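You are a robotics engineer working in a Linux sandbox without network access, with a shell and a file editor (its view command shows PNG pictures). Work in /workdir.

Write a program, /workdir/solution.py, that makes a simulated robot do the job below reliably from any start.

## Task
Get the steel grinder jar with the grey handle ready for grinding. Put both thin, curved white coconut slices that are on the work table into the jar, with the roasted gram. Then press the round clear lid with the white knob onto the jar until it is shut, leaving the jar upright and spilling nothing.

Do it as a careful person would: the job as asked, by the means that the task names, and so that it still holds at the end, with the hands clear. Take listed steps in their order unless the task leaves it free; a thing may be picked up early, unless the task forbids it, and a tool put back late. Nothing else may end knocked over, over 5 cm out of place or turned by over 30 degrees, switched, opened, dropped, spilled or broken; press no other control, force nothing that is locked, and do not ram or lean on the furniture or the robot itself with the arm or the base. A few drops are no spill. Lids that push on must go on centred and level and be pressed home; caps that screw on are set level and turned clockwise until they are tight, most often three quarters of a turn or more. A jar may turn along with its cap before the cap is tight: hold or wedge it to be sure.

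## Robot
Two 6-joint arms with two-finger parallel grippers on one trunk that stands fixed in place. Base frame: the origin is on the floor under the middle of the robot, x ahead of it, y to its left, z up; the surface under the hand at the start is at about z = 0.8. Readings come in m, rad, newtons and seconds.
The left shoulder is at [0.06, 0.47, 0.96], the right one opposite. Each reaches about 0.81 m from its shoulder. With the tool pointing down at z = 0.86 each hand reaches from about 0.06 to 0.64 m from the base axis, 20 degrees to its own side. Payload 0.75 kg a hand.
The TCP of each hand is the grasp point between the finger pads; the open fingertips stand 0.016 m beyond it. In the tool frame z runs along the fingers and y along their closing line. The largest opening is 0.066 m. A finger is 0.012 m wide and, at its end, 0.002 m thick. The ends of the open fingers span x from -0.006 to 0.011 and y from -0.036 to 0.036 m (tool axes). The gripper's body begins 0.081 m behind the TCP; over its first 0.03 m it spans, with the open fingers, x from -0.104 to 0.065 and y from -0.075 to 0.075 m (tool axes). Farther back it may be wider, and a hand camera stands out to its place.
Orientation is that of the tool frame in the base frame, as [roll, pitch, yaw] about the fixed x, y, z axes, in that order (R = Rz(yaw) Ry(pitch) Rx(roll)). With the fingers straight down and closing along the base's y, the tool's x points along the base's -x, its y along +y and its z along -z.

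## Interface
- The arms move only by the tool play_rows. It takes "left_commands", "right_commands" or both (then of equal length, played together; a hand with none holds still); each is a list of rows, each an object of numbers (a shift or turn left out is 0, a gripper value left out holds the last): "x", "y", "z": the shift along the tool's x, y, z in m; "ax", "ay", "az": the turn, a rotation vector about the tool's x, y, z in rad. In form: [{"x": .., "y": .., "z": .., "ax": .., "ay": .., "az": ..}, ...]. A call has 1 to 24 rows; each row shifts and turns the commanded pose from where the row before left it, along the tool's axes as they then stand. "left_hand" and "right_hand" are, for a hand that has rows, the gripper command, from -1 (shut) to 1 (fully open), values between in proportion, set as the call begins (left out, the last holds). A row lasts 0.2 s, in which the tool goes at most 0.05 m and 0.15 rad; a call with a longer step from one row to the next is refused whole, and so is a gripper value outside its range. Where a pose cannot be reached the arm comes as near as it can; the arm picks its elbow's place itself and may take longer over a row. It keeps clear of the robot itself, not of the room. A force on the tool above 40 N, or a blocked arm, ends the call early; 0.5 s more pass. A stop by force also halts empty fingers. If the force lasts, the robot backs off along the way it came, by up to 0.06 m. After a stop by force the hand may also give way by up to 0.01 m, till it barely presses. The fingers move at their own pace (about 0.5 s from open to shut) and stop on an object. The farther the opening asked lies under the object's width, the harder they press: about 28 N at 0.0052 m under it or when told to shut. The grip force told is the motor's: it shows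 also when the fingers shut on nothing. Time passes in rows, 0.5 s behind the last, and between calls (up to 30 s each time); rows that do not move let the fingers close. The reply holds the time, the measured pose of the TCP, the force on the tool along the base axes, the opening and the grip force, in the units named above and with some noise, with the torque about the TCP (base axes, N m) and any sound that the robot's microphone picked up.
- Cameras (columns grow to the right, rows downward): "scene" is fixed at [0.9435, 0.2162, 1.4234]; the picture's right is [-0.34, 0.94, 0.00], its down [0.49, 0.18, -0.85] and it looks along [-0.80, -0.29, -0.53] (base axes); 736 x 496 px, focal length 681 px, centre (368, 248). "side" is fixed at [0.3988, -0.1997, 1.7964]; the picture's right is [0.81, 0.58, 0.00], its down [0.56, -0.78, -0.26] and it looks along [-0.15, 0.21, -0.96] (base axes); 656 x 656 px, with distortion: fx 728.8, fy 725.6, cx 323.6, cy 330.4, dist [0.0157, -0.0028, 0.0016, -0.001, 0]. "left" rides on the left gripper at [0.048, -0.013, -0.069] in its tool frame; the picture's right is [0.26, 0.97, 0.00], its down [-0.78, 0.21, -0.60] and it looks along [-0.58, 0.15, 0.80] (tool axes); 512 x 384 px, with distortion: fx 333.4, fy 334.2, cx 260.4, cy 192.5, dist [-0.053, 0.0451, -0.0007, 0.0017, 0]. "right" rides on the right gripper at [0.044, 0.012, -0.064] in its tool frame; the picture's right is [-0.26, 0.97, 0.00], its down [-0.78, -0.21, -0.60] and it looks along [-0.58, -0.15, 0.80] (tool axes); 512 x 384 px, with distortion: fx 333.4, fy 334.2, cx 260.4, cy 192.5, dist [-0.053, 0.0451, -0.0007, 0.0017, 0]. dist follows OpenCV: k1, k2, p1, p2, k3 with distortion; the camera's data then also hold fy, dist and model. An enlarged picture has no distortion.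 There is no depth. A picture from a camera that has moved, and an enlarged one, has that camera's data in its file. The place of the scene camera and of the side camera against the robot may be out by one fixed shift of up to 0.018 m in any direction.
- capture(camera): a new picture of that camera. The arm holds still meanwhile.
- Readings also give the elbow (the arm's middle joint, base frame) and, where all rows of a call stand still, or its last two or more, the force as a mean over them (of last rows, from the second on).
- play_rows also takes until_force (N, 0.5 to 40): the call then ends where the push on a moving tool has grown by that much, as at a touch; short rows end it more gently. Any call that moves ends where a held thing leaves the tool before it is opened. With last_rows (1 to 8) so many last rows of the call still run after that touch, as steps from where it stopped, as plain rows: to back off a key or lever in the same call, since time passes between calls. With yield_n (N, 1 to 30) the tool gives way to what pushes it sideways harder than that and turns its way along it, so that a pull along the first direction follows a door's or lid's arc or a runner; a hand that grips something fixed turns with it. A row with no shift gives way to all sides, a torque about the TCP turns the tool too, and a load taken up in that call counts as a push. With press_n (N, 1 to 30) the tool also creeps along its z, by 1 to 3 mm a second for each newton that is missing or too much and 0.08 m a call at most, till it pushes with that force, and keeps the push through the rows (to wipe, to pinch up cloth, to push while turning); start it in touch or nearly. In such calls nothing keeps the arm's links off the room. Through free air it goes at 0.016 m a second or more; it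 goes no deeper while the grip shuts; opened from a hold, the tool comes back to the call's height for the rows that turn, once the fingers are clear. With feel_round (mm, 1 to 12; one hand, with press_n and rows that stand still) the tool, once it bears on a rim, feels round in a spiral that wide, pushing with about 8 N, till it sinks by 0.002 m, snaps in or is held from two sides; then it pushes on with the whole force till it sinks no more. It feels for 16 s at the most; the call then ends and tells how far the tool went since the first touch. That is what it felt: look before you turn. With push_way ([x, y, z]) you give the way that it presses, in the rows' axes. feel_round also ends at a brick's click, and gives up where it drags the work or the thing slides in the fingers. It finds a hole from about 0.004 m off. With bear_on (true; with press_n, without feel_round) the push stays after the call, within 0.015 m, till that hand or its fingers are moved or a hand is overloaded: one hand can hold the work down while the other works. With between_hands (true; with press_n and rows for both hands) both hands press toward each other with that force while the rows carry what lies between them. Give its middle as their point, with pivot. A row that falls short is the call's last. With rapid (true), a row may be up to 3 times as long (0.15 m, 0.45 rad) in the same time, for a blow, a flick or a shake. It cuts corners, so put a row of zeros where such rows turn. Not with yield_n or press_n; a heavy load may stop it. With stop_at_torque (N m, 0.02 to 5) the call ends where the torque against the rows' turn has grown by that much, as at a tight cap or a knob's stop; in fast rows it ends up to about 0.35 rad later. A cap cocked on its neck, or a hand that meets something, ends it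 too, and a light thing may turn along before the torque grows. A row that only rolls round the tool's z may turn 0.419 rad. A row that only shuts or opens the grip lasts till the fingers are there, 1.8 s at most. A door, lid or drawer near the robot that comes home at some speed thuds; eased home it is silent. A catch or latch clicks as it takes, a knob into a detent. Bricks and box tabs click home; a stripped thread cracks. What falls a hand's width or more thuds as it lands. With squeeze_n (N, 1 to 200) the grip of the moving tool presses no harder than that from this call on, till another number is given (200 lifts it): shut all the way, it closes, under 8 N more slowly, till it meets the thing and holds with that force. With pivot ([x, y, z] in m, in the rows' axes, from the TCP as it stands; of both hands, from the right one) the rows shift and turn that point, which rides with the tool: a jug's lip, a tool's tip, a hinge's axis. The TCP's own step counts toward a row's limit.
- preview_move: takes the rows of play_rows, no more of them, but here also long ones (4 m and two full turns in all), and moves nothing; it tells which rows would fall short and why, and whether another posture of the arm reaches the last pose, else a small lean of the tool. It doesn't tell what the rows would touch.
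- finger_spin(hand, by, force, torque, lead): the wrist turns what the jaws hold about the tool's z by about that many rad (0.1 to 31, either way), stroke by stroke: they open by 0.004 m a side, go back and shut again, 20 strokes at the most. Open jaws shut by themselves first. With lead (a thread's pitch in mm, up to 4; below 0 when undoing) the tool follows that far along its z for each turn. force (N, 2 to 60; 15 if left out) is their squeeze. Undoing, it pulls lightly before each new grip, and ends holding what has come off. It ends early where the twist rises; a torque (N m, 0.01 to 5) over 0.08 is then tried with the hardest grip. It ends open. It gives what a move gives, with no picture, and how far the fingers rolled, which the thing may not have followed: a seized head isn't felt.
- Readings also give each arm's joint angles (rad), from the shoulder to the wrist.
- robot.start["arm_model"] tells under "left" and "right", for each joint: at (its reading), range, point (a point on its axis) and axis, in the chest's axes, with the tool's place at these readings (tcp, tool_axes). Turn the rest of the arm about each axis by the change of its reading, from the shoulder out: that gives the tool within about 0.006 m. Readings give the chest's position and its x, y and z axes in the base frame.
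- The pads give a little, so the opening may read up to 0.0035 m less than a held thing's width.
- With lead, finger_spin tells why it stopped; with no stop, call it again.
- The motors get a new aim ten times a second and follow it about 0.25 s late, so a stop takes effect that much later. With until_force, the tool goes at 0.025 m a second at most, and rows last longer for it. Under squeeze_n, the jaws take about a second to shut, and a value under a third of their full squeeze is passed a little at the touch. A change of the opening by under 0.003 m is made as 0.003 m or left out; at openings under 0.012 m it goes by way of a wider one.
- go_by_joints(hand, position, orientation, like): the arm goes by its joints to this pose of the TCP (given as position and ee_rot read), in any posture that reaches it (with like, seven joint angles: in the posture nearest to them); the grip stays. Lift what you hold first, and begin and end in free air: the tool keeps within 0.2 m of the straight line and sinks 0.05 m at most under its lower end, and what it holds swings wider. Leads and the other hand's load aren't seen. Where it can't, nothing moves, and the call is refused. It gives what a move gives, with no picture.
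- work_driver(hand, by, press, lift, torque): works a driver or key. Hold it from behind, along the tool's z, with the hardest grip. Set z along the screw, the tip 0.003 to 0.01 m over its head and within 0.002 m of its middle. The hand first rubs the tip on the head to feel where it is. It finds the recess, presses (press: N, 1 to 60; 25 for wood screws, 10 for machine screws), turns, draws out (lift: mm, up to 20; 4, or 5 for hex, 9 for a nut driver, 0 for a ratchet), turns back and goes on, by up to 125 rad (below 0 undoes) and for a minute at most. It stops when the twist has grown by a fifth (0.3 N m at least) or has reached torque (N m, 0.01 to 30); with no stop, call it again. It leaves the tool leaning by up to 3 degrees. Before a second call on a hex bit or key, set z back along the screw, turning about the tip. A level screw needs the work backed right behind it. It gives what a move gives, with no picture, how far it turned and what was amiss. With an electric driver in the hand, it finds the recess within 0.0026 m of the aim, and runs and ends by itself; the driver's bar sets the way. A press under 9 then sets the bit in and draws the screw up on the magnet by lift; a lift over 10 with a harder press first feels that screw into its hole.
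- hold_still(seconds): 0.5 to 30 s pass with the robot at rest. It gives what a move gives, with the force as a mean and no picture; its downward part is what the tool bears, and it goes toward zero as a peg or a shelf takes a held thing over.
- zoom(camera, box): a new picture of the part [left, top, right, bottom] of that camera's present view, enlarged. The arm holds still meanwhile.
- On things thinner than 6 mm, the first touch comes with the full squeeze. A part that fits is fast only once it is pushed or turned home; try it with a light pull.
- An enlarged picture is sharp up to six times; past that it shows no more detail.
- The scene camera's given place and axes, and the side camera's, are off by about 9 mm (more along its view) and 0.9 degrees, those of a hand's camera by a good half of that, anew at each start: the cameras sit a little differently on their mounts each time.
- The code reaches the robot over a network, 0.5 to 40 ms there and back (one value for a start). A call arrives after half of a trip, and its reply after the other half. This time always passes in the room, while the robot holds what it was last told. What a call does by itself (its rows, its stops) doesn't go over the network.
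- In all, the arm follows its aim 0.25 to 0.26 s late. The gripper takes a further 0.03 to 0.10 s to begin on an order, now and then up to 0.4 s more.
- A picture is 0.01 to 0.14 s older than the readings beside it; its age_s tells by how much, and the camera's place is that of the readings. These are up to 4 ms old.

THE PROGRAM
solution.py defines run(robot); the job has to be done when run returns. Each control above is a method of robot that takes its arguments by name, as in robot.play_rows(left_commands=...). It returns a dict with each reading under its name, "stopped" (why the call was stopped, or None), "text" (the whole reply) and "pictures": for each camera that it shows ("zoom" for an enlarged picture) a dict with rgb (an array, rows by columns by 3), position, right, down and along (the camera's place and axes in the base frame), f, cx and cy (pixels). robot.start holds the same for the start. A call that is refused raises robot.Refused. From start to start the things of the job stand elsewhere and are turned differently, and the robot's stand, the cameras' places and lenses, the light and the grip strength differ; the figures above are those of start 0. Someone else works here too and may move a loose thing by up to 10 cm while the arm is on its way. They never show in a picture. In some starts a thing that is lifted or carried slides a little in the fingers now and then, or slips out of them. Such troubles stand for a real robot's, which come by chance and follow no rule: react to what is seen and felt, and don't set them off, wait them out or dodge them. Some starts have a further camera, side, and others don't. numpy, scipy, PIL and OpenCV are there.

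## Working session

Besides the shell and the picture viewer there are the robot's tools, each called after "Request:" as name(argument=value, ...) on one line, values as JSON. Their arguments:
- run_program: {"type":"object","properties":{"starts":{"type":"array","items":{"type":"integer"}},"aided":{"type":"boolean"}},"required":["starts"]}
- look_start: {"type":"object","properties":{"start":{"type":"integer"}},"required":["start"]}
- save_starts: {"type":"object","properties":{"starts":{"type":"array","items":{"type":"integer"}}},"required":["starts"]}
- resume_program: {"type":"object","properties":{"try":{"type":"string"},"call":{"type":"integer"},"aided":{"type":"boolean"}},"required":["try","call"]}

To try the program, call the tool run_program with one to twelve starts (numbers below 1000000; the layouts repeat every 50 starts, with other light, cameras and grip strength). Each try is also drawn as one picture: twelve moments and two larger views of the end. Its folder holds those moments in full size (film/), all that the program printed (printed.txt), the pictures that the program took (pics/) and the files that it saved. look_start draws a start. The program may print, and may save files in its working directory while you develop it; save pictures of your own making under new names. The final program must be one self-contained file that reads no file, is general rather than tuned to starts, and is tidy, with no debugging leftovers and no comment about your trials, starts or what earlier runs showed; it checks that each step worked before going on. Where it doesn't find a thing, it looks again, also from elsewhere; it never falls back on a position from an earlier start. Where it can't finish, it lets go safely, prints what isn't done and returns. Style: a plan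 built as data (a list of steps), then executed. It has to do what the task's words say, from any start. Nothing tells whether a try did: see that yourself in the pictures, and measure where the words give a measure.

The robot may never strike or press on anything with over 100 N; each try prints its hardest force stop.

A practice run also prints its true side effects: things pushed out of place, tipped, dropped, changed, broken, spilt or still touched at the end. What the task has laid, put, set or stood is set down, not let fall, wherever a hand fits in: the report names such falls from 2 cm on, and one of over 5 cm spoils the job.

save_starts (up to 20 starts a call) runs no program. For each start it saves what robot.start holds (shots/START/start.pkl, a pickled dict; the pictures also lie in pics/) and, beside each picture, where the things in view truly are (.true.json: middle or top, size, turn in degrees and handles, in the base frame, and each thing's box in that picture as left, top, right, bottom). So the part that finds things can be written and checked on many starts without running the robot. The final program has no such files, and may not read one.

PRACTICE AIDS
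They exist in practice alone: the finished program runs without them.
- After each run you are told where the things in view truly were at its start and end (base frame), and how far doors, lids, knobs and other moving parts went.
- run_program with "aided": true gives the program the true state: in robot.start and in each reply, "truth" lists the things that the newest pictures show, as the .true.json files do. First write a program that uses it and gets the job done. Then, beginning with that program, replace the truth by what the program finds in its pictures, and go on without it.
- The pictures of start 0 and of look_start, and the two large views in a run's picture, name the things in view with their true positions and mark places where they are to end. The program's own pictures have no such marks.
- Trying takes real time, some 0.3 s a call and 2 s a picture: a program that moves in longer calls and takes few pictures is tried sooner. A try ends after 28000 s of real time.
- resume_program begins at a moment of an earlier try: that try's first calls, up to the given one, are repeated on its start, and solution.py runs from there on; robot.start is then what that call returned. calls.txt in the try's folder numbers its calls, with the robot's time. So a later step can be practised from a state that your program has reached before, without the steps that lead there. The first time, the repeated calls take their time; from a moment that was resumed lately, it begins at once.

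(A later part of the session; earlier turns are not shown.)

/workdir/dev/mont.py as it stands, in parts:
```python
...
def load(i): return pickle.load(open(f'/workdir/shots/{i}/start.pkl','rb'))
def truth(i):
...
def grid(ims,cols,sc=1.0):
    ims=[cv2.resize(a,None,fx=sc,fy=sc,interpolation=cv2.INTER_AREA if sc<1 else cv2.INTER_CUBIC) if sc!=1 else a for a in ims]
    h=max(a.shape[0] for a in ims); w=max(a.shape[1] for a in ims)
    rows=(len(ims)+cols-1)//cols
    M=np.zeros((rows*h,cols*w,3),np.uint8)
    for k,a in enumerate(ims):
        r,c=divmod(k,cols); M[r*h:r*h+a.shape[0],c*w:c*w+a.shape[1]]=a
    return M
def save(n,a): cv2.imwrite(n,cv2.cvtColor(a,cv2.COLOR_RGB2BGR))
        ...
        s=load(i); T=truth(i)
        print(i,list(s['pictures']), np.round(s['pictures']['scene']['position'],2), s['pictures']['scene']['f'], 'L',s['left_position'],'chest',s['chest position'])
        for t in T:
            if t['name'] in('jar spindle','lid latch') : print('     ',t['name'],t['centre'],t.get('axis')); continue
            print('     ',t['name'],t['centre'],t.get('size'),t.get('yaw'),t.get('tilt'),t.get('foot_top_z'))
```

View /workdir/dev/m_scene0.png

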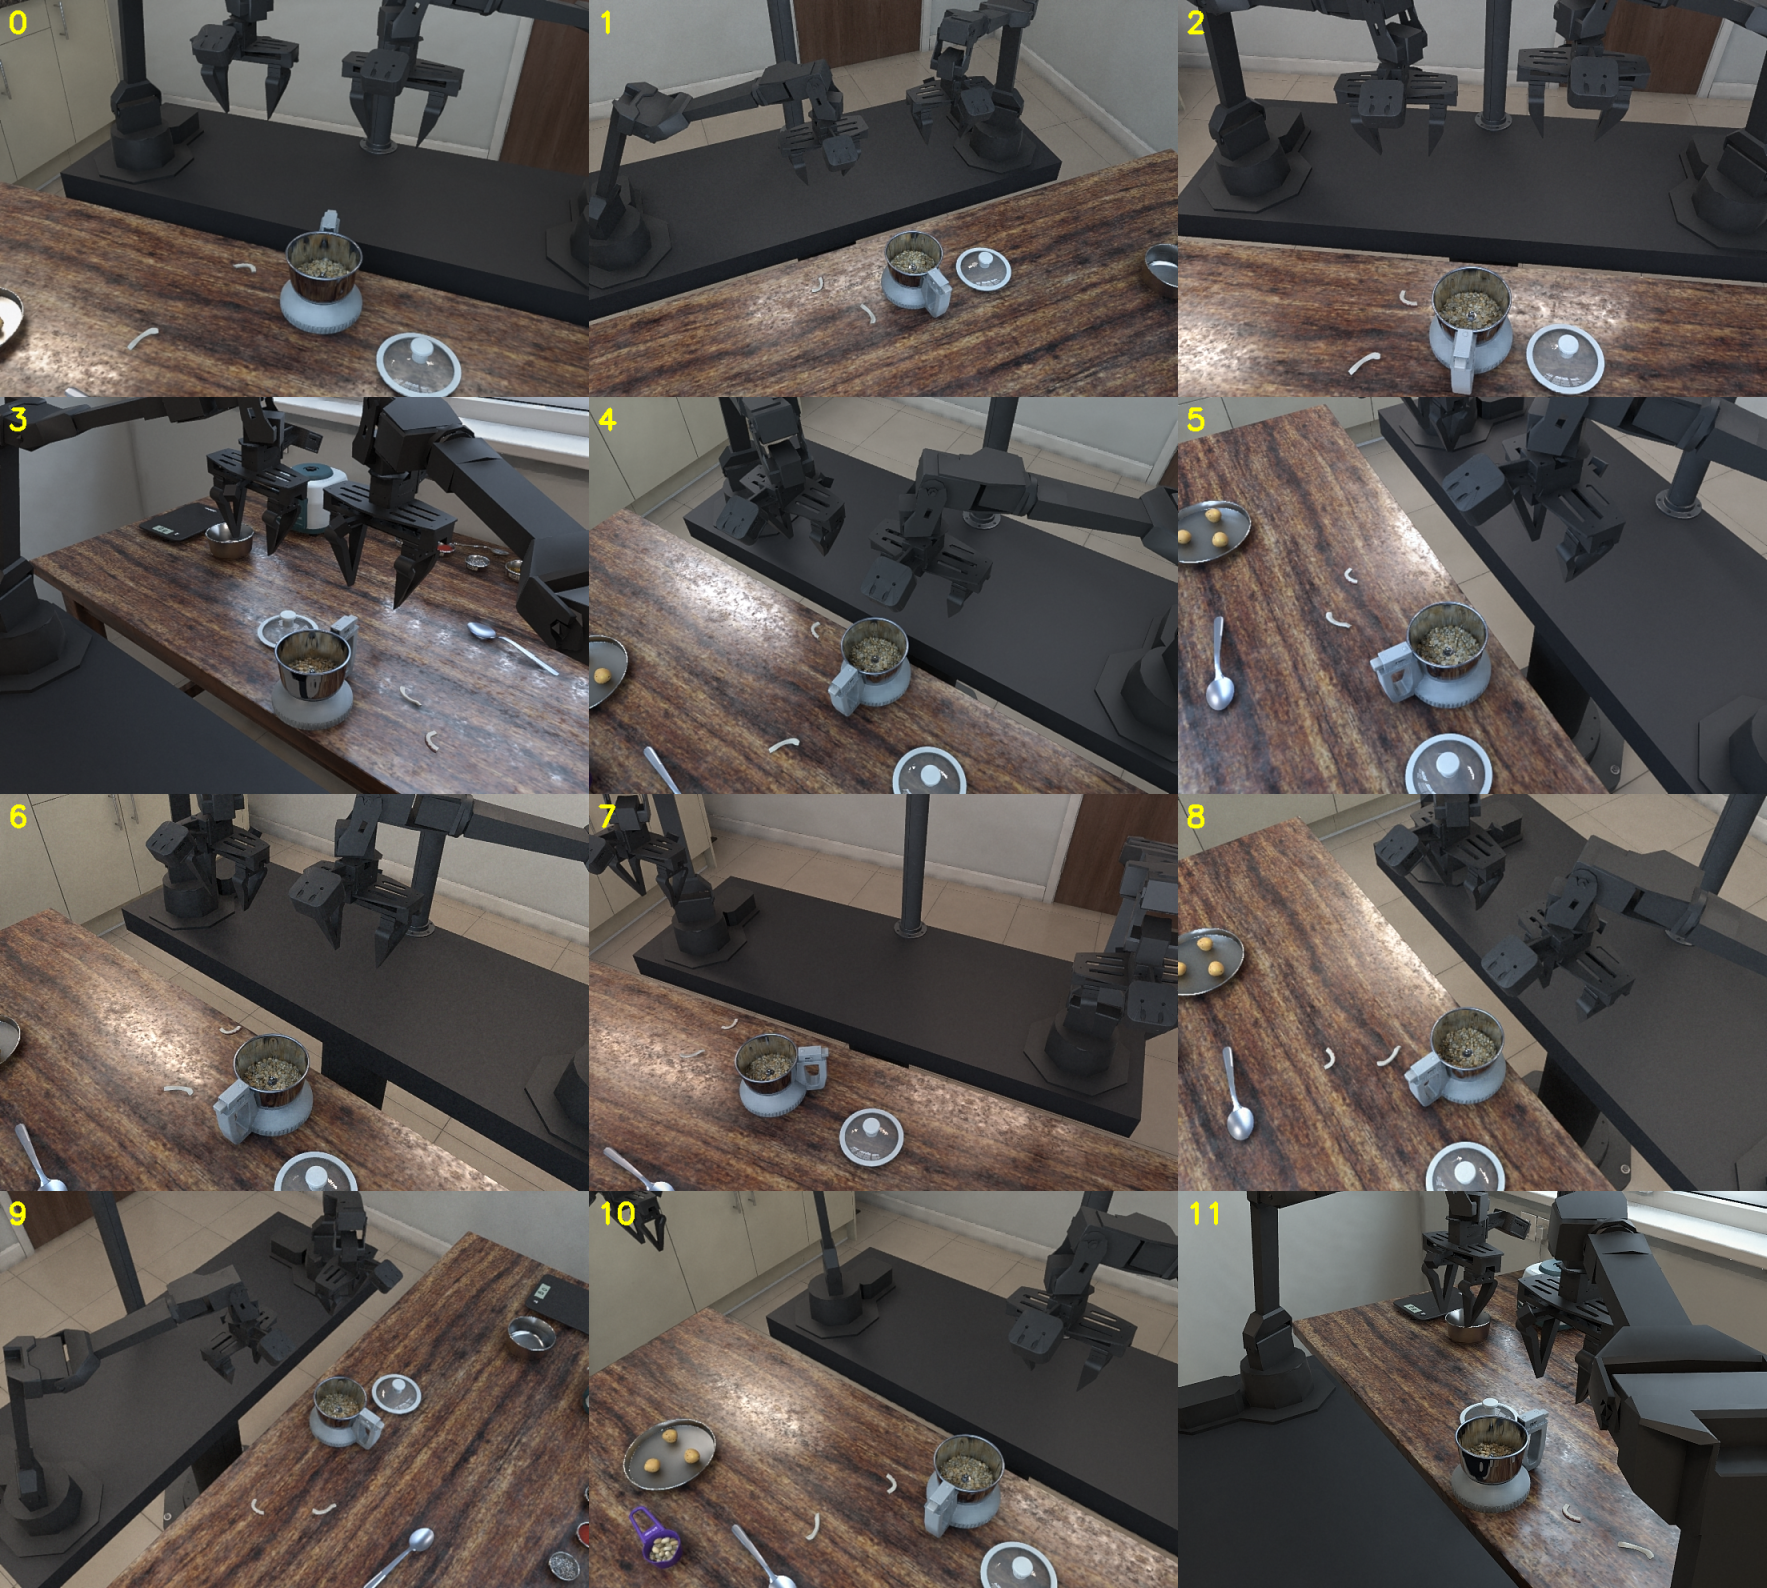

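```bash
cd /workdir && python3 - <<'E'
import sys; sys.path.insert(0,'/workdir/dev')
from mont import *
for i in range(30):
    s=load(i); T=truth(i)
    g=lambda n:[t for t in T if t['name']==n]
    j=g('grinder jar')[0]; sp=g('jar spindle'); lid=g('grinder jar lid'); sl=g('coconut slice')
    print(i,'side' in s['pictures'],'jar',sp[0]['centre'][:2] if sp else None,j['yaw'],j['size'][1:],'lid',lid[0]['centre'][:2] if lid else None,'sl',[(t['centre'][:2],t['yaw']) for t in sl],'L',np.round(s['left_position'],2),'R',np.round(s['right_position'],2), np.round(s['left_ee_rot'][2],1), np.round(s['right_ee_rot'][2],1))
ims=[]
for i in range(12,24):
    p=load(i)['pictures']
    if 'side' not in p: continue
    a=p['side']['rgb'].copy(); cv2.putText(a,str(i),(10,40),0,1.2,(255,255,0),3); ims.append(a)
save(f'/workdir/dev/m_side.png',grid(ims,4,0.6))
E
```

```text
0 True jar [0.317, 0.03] 11.0 [0.131, 0.112] lid [0.39, 0.2] sl [([0.488, -0.195], -31.0), ([0.281, -0.123], 107.0)] L [0.27 0.1  1.1 ] R [ 0.26 -0.12  1.1 ] 3.1 3.1
1 True jar [0.363, 0.091] -170.0 [0.131, 0.112] lid [0.39, 0.25] sl [([0.4, -0.024], 178.0), ([0.29, -0.095], -27.0)] L [0.31 0.17 1.14] R [ 0.28 -0.05  1.1 ] -3.1 -3.1
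2 True jar [0.364, 0.002] 178.0 [0.131, 0.112] lid [0.39, 0.15] sl [([0.428, -0.155], -58.0), ([0.305, -0.11], -114.0)] L [0.26 0.12 1.14] R [ 0.27 -0.11  1.1 ] 3.1 -3.1
3 True jar [0.323, 0.042] -177.0 [0.131, 0.112] lid [0.44, 0.2] sl [([0.434, -0.074], -121.0), ([0.372, -0.153], 51.0)] L [0.27 0.1  1.1 ] R [ 0.27 -0.1   1.1 ] 3.1 -3.1
4 True jar [0.268, 0.014] 177.0 [0.131, 0.112] lid [0.39, 0.2] sl [([0.469, -0.041], -49.0), ([0.25, -0.143], -125.0)] L [0.27 0.1  1.1 ] R [ 0.28 -0.09  1.1 ] 3.1 3.1
5 True jar [0.36, 0.1] 180.0 [0.131, 0.112] lid [0.44, 0.25] sl [([0.478, -0.08], 108.0), ([0.42, -0.163], -75.0)] L [0.29 0.21 1.13] R [ 0.28 -0.09  1.1 ] 3.1 3.1
6 True jar [0.36, 0.05] 180.0 [0.131, 0.112] lid [0.44, 0.2] sl [([0.444, -0.089], -71.0), ([0.284, -0.122], -26.0)] L [0.26 0.13 1.1 ] R [ 0.27 -0.1   1.1 ] 3.1 -3.1
7 True jar [0.367, -0.076] -61.0 [0.131, 0.112] lid None sl [([0.358, -0.285], 119.0), ([0.253, -0.26], -8.0)] L [0.3  0.47 1.16] R [ 0.3  -0.29  1.17] -3.1 -3.1
8 True jar [0.327, -0.007] -175.0 [0.131, 0.112] lid [0.44, 0.15] sl [([0.425, -0.105], -178.0), ([0.513, -0.165], 75.0)] L [0.27 0.11 1.1 ] R [ 0.27 -0.12  1.1 ] -3.1 -3.1
9 True jar [0.378, 0.092] 177.0 [0.131, 0.112] lid [0.44, 0.25] sl [([0.488, -0.102], 47.0), ([0.378, -0.19], 178.0)] L [0.31 0.17 1.1 ] R [ 0.27 -0.1   1.1 ] 3.1 -3.1
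10 True jar [0.31, 0.05] 180.0 [0.131, 0.112] lid [0.39, 0.2] sl [([0.519, -0.123], -166.0), ([0.367, -0.072], 58.0)] L [0.26 0.13 1.12] R [ 0.34 -0.7   1.09] 3.1 -3.1
11 True jar [0.282, 0.042] -177.0 [0.131, 0.112] lid [0.39, 0.2] sl [([0.378, -0.192], 108.0), ([0.351, -0.085], 98.0)] L [0.27 0.11 1.1 ] R [ 0.26 -0.13  1.1 ] 3.1 -3.1
12 True jar [0.435, 0.068] -166.0 [0.131, 0.112] lid [0.39, 0.25] sl [([0.45, -0.175], 77.0), ([0.33, -0.119], -86.0)] L [0.31 0.17 1.13] R [ 0.27 -0.11  1.1 ] 3.1 -3.1
13 True jar [0.322, 0.032] 176.0 [0.131, 0.112] lid [0.39, 0.2] sl [([0.399, -0.2], -19.0), ([0.458, -0.082], 77.0)] L [0.27 0.11 1.1 ] R [ 0.31 -0.17  1.1 ] 3.1 -3.1
14 True jar [0.43, -0.018] 128.0 [0.131, 0.112] lid [0.39, 0.2] sl [([0.465, -0.186], 36.0), ([0.287, -0.211], -123.0)] L [0.28 0.08 1.1 ] R [ 0.3  -0.18  1.13] 3.1 -3.1
15 True jar [0.261, -0.154] 166.0 [0.131, 0.112] lid None sl [([0.498, -0.131], -67.0), ([0.369, -0.325], 2.0)] L [0.3  0.47 1.16] R [ 0.28 -0.31  1.17] -3.1 -3.1
16 True jar [0.281, 0.054] 94.0 [0.131, 0.112] lid [0.39, 0.2] sl [([0.51, -0.063], 2.0), ([0.251, -0.197], -10.0)] L [0.27 0.12 1.1 ] R [ 0.28 -0.08  1.1 ] 3.1 -3.1
17 True jar [0.293, 0.049] -179.0 [0.131, 0.112] lid [0.39, 0.2] sl [([0.476, -0.035], -79.0), ([0.419, -0.204], 47.0)] L [0.31 0.18 1.1 ] R [ 0.28 -0.08  1.1 ] 3.1 -3.1
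18 True jar [0.326, 0.051] 178.0 [0.131, 0.112] lid [0.39, 0.2] sl [([0.344, -0.224], -73.0), ([0.345, -0.146], 42.0)] L [0.26 0.13 1.1 ] R [ 0.26 -0.12  1.1 ] -3.1 -3.1
19 True jar [0.363, 0.103] 3.0 [0.131, 0.112] lid [0.39, 0.25] sl [([0.401, -0.132], 94.0), ([0.296, -0.12], -69.0)] L [0.26 0.13 1.14] R [ 0.27 -0.1   1.1 ] 3.1 -3.1
20 True jar [0.392, 0.027] -175.0 [0.131, 0.112] lid [0.39, 0.2] sl [([0.54, -0.151], -55.0), ([0.275, -0.214], 119.0)] L [0.28 0.09 1.1 ] R [ 0.26 -0.13  1.14] -3.1 -3.1
21 True jar [0.411, 0.108] 179.0 [0.131, 0.112] lid [0.39, 0.25] sl [([0.413, -0.071], 100.0), ([0.316, -0.138], -31.0)] L [0.36 0.26 1.1 ] R [ 0.28 -0.07  1.1 ] 3.1 -3.1
22 True jar [0.34, 0.06] -179.0 [0.131, 0.112] lid [0.39, 0.2] sl [([0.436, -0.186], 130.0), ([0.361, -0.057], 92.0)] L [0.3  0.18 1.13] R [ 0.26 -0.12  1.1 ] 3.1 -3.1
23 True jar [0.274, 0.091] 77.0 [0.131, 0.112] lid [0.39, 0.25] sl [([0.416, 0.072], 41.0), ([0.403, 0.008], 176.0)] L [0.33 0.25 1.1 ] R [ 0.29 -0.03  1.1 ] 3.1 -3.1
24 True jar [0.297, -0.045] -88.0 [0.131, 0.112] lid [0.39, 0.15] sl [([0.49, -0.144], -47.0), ([0.27, -0.151], -134.0)] L [0.28 0.08 1.1 ] R [ 0.32 -0.16  1.1 ] 3.1 -3.1
25 True jar [0.384, 0.091] 16.0 [0.131, 0.112] lid [0.39, 0.25] sl [([0.523, -0.091], -23.0), ([0.228, 0.011], 110.0)] L [0.33 0.26 1.1 ] R [ 0.29 -0.04  1.1 ] -3.1 -3.1
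26 True jar [0.31, 0.1] 180.0 [0.131, 0.112] lid [0.39, 0.25] sl [([0.407, -0.014], -98.0), ([0.386, -0.162], -33.0)] L [0.31 0.17 1.1 ] R [ 0.28 -0.08  1.1 ] 3.1 -3.1
27 True jar [0.455, -0.008] 92.0 [0.131, 0.112] lid [0.39, 0.15] sl [([0.411, -0.23], 103.0), ([0.286, -0.255], 178.0)] L [0.27 0.1  1.1 ] R [ 0.3  -0.18  1.14] -3.1 -3.1
28 True jar [0.287, 0.057] 177.0 [0.131, 0.112] lid [0.39, 0.2] sl [([0.377, -0.058], 86.0), ([0.282, -0.077], 88.0)] L [0.32 0.16 1.1 ] R [ 0.28 -0.07  1.1 ] 3.1 -3.1
29 True jar [0.31, 0.1] 180.0 [0.131, 0.112] lid [0.39, 0.25] sl [([0.373, -0.006], -101.0), ([0.26, -0.078], 44.0)] L [0.29 0.21 1.12] R [ 0.29 -0.04  1.1 ] -3.1 3.1
```

View /workdir/dev/m_side.png

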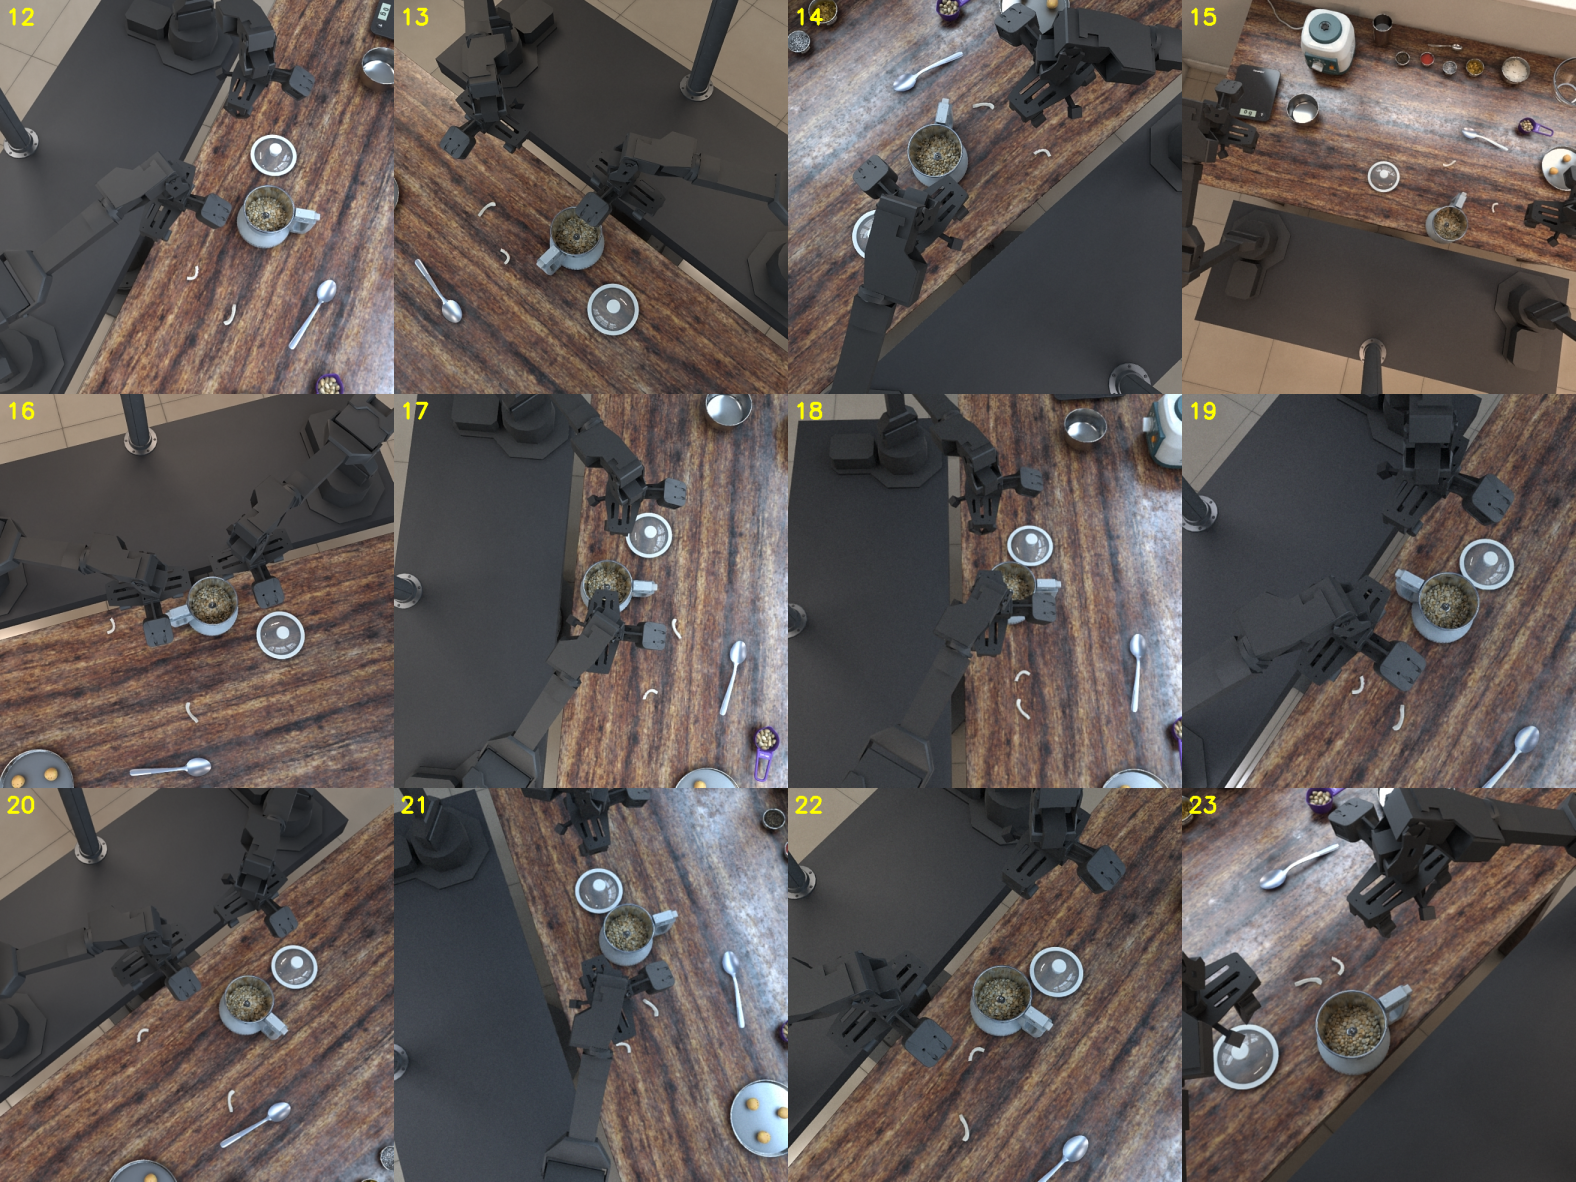

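```bash
cd /workdir && cat > solution.py <<'E'
import numpy as np, pickle
from scipy.spatial.transform import Rotation as Rot
def proj(p,X):
    d=np.asarray(X)-p['position']; z=d@p['along']
    return np.array([p['cx']+p['f']*(d@p['right'])/z, p['cy']+p['f']*(d@p['down'])/z])
def pose(r,h): return np.array(r[h+'_position']), Rot.from_euler('xyz',r[h+'_ee_rot']).as_matrix()
def rows(p0,R0,p1,R1,step=0.04):
    rv=Rot.from_matrix(R0.T@R1).as_rotvec()
    n=int(max(1,np.ceil(np.linalg.norm(p1-p0)/step),np.ceil(np.linalg.norm(rv)/0.14)))
    out=[];R=R0
    for i in range(n):
        d=R.T@(p1-p0)/n
        out.append(dict(x=d[0],y=d[1],z=d[2],ax=rv[0]/n,ay=rv[1]/n,az=rv[2]/n))
        R=R@Rot.from_rotvec(rv/n).as_matrix()
    return [{k:float(v) for k,v in r.items()} for r in out]
DOWN=np.diag([-1.,1,-1])
def run(robot):
    s=robot.start
    print(s.keys()); print(s.get('truth'))
    cmd={h:pose(s,h) for h in('left','right')}
    log=[]
    def go(h,p,R=DOWN,**k):
        p=np.array(p,float)
        r=robot.play_rows(**{h+'_commands':rows(*cmd[h],p,R)},**k); cmd[h]=(p,R)
        q,Q=pose(r,h)
        print(h,'cmd',p,'err mm',np.round((q-p)*1000,1),'rot deg',np.round(np.degrees(Rot.from_matrix(Q@R.T).as_rotvec()),2),'F',r[h+'_wrist_force'],r['stopped'],list(r.get('pictures',{})),r['t'])
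        log.append(r)
        return r
    def zoom(c,X,half):
        p=pics[c]; u=proj(p,X); H,W=p['rgb'].shape[:2]
        r=robot.zoom(camera=c,box=[int(max(0,u[0]-half)),int(max(0,u[1]-half)),int(min(W,u[0]+half)),int(min(H,u[1]+half))]); log.append(r)
        z=r['pictures']['zoom']; print({k:(v.shape if k=='rgb' else v) for k,v in z.items()})
    pics=dict(s['pictures'])
    r=go('left',[0.27,0.4,1.1]); print(r['text'])
    r=go('right',[0.27,-0.4,1.1])
    zoom('scene',[0.3,0.03,0.86],90); zoom('scene',[0.39,0.19,0.82],60); zoom('side',[0.3,0.03,0.88],70); zoom('side',[0.39,0.2,0.82],55)
    r=go('right',[0.281,-0.123,0.95]);r=robot.capture(camera='right'); log.append(r); print(r.keys(), r['text'])
    r=go('right',[0.281,-0.123,0.86]);log.append(robot.capture(camera='right'))
    r=go('right',[0.281,-0.123,0.86],right_hand=0);log.append(robot.capture(camera='right'))
    r=go('right',[0.281,-0.123,0.86],right_hand=-1);log.append(robot.capture(camera='right'))
    r=go('right',[0.281,-0.123,1.0],right_hand=1)
    r=go('right',[0.317,0.03,1.0]);log.append(robot.capture(camera='right'))
    r=go('right',[0.27,-0.4,1.1])
    r=go('left',[0.39,0.2,0.95]);log.append(robot.capture(camera='left'))
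    r=go('left',[0.39,0.2,0.88]);log.append(robot.capture(camera='left'))
    r=go('left',[0.39,0.2,1.0])
    pickle.dump(log,open('log.pkl','wb'))
E
```

```text
(no output)
```

Request:
run_program(starts=[0], aided=true)

```text
start 0: the program ran to its end; ended at 19 s after 23 calls; force stops 0; side effects: none; picture: runs/003_start0/film.png
truly, at the start (base frame, m): coconut slice middle [0.488, -0.195, 0.803], turned -31.0 degrees; grinder jar middle [0.295, 0.026, 0.856], turned 11.0 degrees; coconut slice middle [0.281, -0.123, 0.803], turned 107.0 degrees; lid latch middle [0.223, 0.012, 0.904], slid to 0.0 (shut 0.0, open 0.009); jar spindle middle [0.317, 0.03, 0.831], turned to -0.0 degrees (shut 0.0, open 360.0); grinder jar lid middle [0.39, 0.2, 0.823], turned -90.0 degrees
truly, at the end (base frame, m): coconut slice middle [0.488, -0.195, 0.803], turned -31.0 degrees; grinder jar middle [0.295, 0.026, 0.856], turned 11.0 degrees; coconut slice middle [0.281, -0.123, 0.803], turned 107.0 degrees; grinder jar lid middle [0.39, 0.2, 0.823], turned -90.0 degrees; jar spindle middle [0.317, 0.03, 0.831], turned to -0.0 degrees (shut 0.0, open 360.0); lid latch middle [0.223, 0.012, 0.904], slid to 0.0 (shut 0.0, open 0.009); dough ball middle [0.555, -0.41, 0.816]; dough ball middle [0.549, -0.486, 0.816]; small steel plate middle [0.575, -0.45, 0.809], turned -90.0 degrees; dough ball middle [0.614, -0.451, 0.817]
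truly, parts that move: lid latch slides from 0 (shut) to 9 (open) mm: 0 at the start, 0 to 0 on the way, 0 at the end; jar spindle turns from 0 (shut) to 360 (open) degrees: -0 at the start, -0 to -0 on the way, -0 at the end
w a turn about the tool's z of: [3.316, -2.618]
chest position: [0.0, 0.0001, 0.96]
chest axes: [[1.0, 0.0, 0.0], [0.0, 1.0, 0.0], [0.0, 0.0, 1.0]]
right cmd [ 0.27 -0.4   1.1 ] err mm [ 2.   1.6 -1.9] rot deg [0.49 0.29 0.09] F [11.5, 4.3, 5.7] None [] 4.3
{'position': array([0.9435, 0.2162, 1.4234]), 'right': array([-0.3441,  0.9389,  0.    ]), 'down': array([ 0.4943,  0.1811, -0.8502]), 'along': array([-0.7983, -0.2925, -0.5264]), 'f': 1877.6, 'cx': 268.8, 'cy': -27.6, 'age_s': 0.025, 'rgb': (496, 736, 3)}
{'position': array([0.9435, 0.2162, 1.4234]), 'right': array([-0.3441,  0.9389,  0.    ]), 'down': array([ 0.4943,  0.1811, -0.8502]), 'along': array([-0.7983, -0.2925, -0.5264]), 'f': 3379.6, 'cx': -361.1, 'cy': -734.1, 'age_s': 0.045, 'rgb': (496, 736, 3)}
{'position': array([ 0.3988, -0.1997,  1.7964]), 'right': array([0.8124, 0.5831, 0.    ]), 'down': array([ 0.5623, -0.7835, -0.2644]), 'along': array([-0.1541,  0.2148, -0.9644]), 'f': 3399.9, 'cx': 139.2, 'cy': 306.4, 'age_s': 0.04, 'rgb': (656, 656, 3)}
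{'position': array([ 0.3988, -0.1997,  1.7964]), 'right': array([0.8124, 0.5831, 0.    ]), 'down': array([ 0.5623, -0.7835, -0.2644]), 'along': array([-0.1541,  0.2148, -0.9644]), 'f': 4324.4, 'cx': -617.8, 'cy': 586.7, 'age_s': 0.027, 'rgb': (656, 656, 3)}
right cmd [ 0.281 -0.123  0.95 ] err mm [-1.1 -3.8  2.3] rot deg [ 0.09  0.11 -0.09] F [-7.4, -13.0, -2.0] None [] 6.5
dict_keys(['stopped', 'text', 'taken', 'truth', 'pictures']) taken
right cmd [ 0.281 -0.123  0.86 ] err mm [1.3 2.6 7.3] rot deg [ 0.78 -0.4  -0.09] F [2.6, 1.2, 5.6] None [] 7.7
right cmd [ 0.281 -0.123  0.86 ] err mm [1.2 2.1 5.2] rot deg [ 0.66 -0.29 -0.09] F [-0.8, -0.8, 3.6] None [] 8.6
right cmd [ 0.281 -0.123  0.86 ] err mm [1.1 2.1 4.8] rot deg [ 0.61 -0.57 -0.09] F [2.1, 2.6, 5.5] None [] 9.6
right cmd [ 0.281 -0.123  1.   ] err mm [ -1.    0.3 -12.8] rot deg [-1.29  0.97 -0.02] F [-0.1, 2.0, -8.6] None [] 10.9
right cmd [0.317 0.03  1.   ] err mm [-0.2 -7.9  2.8] rot deg [ 0.32 -0.11 -0.09] F [-7.6, -15.2, -4.3] None [] 12.3
right cmd [ 0.27 -0.4   1.1 ] err mm [ 2.3 -3.8 -2.8] rot deg [ 0.61  0.4  -0.04] F [10.8, 3.0, 6.3] None [] 15.4
left cmd [0.39 0.2  0.95] err mm [-3.2  1.8  3.4] rot deg [-0.26  0.29  0.02] F [-10.3, 9.7, -1.2] None [] 17.3
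left cmd [0.39 0.2  0.88] err mm [ 1.2 -2.6  8.5] rot deg [-0.84 -0.29  0.09] F [2.1, -0.9, 6.8] None [] 18.3
left cmd [0.39 0.2  1.  ] err mm [ -1.3  -0.8 -14.2] rot deg [ 0.66  1.49 -0.04] F [1.5, -0.5, -8.3] None [] 19.4
```

```bash
cd /workdir && ls runs/003_start0 runs/003_start0/pics runs/003_start0/film | head -80; cut -c1-400 runs/003_start0/printed.txt | head -32; head -c 600 runs/003_start0/calls.txt
python3 - <<'E'
import sys,glob; sys.path.insert(0,'/workdir/dev')
from mont import *
fs=sorted(glob.glob('/workdir/runs/003_start0/pics/*zoom*.png')); print(fs)
ims=[cv2.cvtColor(cv2.imread(f),cv2.COLOR_BGR2RGB) for f in fs]
save('/workdir/dev/a.png',grid(ims,2))
fs=[f for f in sorted(glob.glob('/workdir/runs/003_start0/pics/*.png')) if ('left' in f or 'right' in f) and '000_' not in f]; print(fs)
ims=[cv2.cvtColor(cv2.imread(f),cv2.COLOR_BGR2RGB) for f in fs]
save('/workdir/dev/b.png',grid(ims,3))
E
```

```text
runs/003_start0:
calls.txt
film
film.png
log.pkl
pics
printed.txt
solution.py

runs/003_start0/film:
00_0s.png
01_0s.png
02_7s.png
03_7s.png
04_7s.png
05_12s.png
06_12s.png
07_17s.png
08_17s.png
09_17s.png
10_19s.png
11_19s.png

runs/003_start0/pics:
000_left.json
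000_left.png
000_right.json
000_right.png
000_scene.json
000_scene.png
000_side.json
000_side.png
003_zoom.json
003_zoom.png
004_zoom.json
004_zoom.png
005_zoom.json
005_zoom.png
006_zoom.json
006_zoom.png
009_right.json
009_right.png
011_right.json
011_right.png
013_right.json
013_right.png
015_right.json
015_right.png
019_right.json
019_right.png
023_left.json
023_left.png
025_left.json
025_left.png
dict_keys(['stopped', 'text', 't', 'left_position', 'left_ee_rot', 'left_wrist_force', 'left_ft_torque', 'left_gripper_width', 'left_finger_force', 'left_joint angles', 'left_elbow', 'right_position', 'right_ee_rot', 'right_wrist_force', 'right_ft_torque', 'right_gripper_width', 'right_finger_force', 'right_joint angles', 'right_elbow', 'chest position', 'chest axes', 'truth', 'pictures', 'arm_mod
[{'name': 'coconut slice', 'centre': [0.488, -0.195, 0.803], 'size': [0.052, 0.018, 0.01], 'yaw': -31.0, 'tilt': 34, 'foot_top_z': [0.793, 0.812]}, {'name': 'grinder jar', 'centre': [0.295, 0.026, 0.856], 'size': [0.177, 0.131, 0.112], 'yaw': 11.0, 'tilt': 0, 'foot_top_z': [0.8, 0.912], 'handles': [[0.216, 0.01, 0.855]]}, {'name': 'coconut slice', 'centre': [0.281, -0.123, 0.803], 'size': [0.043, 
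left cmd [0.27 0.4  1.1 ] err mm [ 2.1 -1.6 -1.6] rot deg [-0.49  0.23 -0.03] F [11.2, -4.2, 5.0] None [] 2.2
t: 2.2
left_position: [0.2721, 0.3984, 1.0984]
left_ee_rot: [-3.133, -0.004, 3.141]
left_wrist_force: [11.2, -4.2, 5.0]
left_ft_torque: [-0.05, -0.43, 0.04]
left_gripper_width: 0.0659
left_finger_force: 0.1
left_joint angles: [0.318, -0.438, 0.0, 1.871, 0.009, 1.709, 0.318]
left_elbow: [-0.0091, 0.4931, 1.2572]
right_position: [0.2648, -0.1191, 1.0995]
right_ee_rot: [-3.131, 0.0, 3.141]
right_wrist_force: [-0.1, -0.7, -1.9]
right_ft_torque: [0.24, -0.05, 0.02]
right_gripper_width: 0.0659
right_finger_force: 0.0
right_joint angles: [1.044, 0.183, 0.0, 1.204, -0.003, 1.765, 1.044]
right_elbow: [0.1171, -0.372, 1.244]
left joints allow a turn about the tool's z of: [3.316, -2.618]
chest position: [0.0, 0.0001, 0.96]
chest axes: [[1.0, 0.0, 0.0], [0.0, 1.0, 0.0], [0.0, 0.0, 1.0]]
right cmd [ 0.27 -0.4   1.1 ] err mm [ 2.   1.6 -1.9] rot deg [0.49 0.29 0.09] F [11.5, 4.3, 5.7] None [] 4.3
{'position': array([0.9435, 0.2162, 1.4234]), 'right': array([-0.3441,  0.9389,  0.    ]), 'down': array([ 0.4943,  0.1811, -0.8502]), 'along': array([-0.7983, -0.2925, -0.5264]), 'f': 1877.6, 'cx': 268.8, 'cy': -27.6, 'age_s': 0.025, 'rgb': (496, 736, 3)}
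{'position': array([0.9435, 0.2162, 1.4234]), 'right': array([-0.3441,  0.9389,  0.    ]), 'down': array([ 0.4943,  0.1811, -0.8502]), 'along': array([-0.7983, -0.2925, -0.5264]), 'f': 3379.6, 'cx': -361.1, 'cy': -734.1, 'age_s': 0.045, 'rgb': (496, 736, 3)}
{'position': array([ 0.3988, -0.1997,  1.7964]), 'right': array([0.8124, 0.5831, 0.    ]), 'down': array([ 0.5623, -0.7835, -0.2644]), 'along': array([-0.1541,  0.2148, -0.9644]), 'f': 3399.9, 'cx': 139.2, 'cy': 306.4, 'age_s': 0.04, 'rgb': (656, 656, 3)}
{'position': array([ 0.3988, -0.1997,  1.7964]), 'right': array([0.8124, 0.5831, 0.    ]), 'down': array([ 0.5623, -0.7835, -0.2644]), 'along': array([-0.1541,  0.2148, -0.9644]), 'f': 4324.4, 'cx': -617.8, 'cy': 586.7, 'age_s': 0.027, 'rgb': (656, 656, 3)}
right cmd [ 0.281 -0.123  0.95 ] err mm [-1.1 -3.8  2.3] rot deg [ 0.09  0.11 -0.09] F [-7.4, -13.0, -2.0] None [] 6.5
dict_keys(['stopped', 'text', 'taken', 'truth', 'pictures']) taken
right cmd [ 0.281 -0.123  0.86 ] err mm [1.3 2.6 7.3] rot deg [ 0.78 -0.4  -0.09] F [2.6, 1.2, 5.6] None [] 7.7
right cmd [ 0.281 -0.123  0.86 ] err mm [1.2 2.1 5.2] rot deg [ 0.66 -0.29 -0.09] F [-0.8, -0.8, 3.6] None [] 8.6
1 2.2 s play_rows
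2 4.3 s play_rows
3 4.3 s zoom
4 4.3 s zoom
5 4.3 s zoom
6 4.4 s zoom
7 6.5 s play_rows
8 6.5 s capture
9 7.7 s play_rows
10 7.7 s capture
11 8.6 s play_rows
12 8.6 s capture
13 9.6 s play_rows
14 9.6 s capture
15 10.9 s play_rows
16 12.3 s play_rows
17 12.3 s capture
18 15.4 s play_rows
19 17.3 s play_rows
20 17.4 s capture
21 18.3 s play_rows
22 18.3 s capture
23 19.4 s play_rows
['/workdir/runs/003_start0/pics/003_zoom.png', '/workdir/runs/003_start0/pics/004_zoom.png', '/workdir/runs/003_start0/pics/005_zoom.png', '/workdir/runs/003_start0/pics/006_zoom.png']
['/workdir/runs/003_start0/pics/009_right.png', '/workdir/runs/003_start0/pics/011_right.png', '/workdir/runs/003_start0/pics/013_right.png', '/workdir/runs/003_start0/pics/015_right.png', '/workdir/runs/003_start0/pics/019_right.png', '/workdir/runs/003_start0/pics/023_left.png', '/workdir/runs/003_start0/pics/025_left.png']
```

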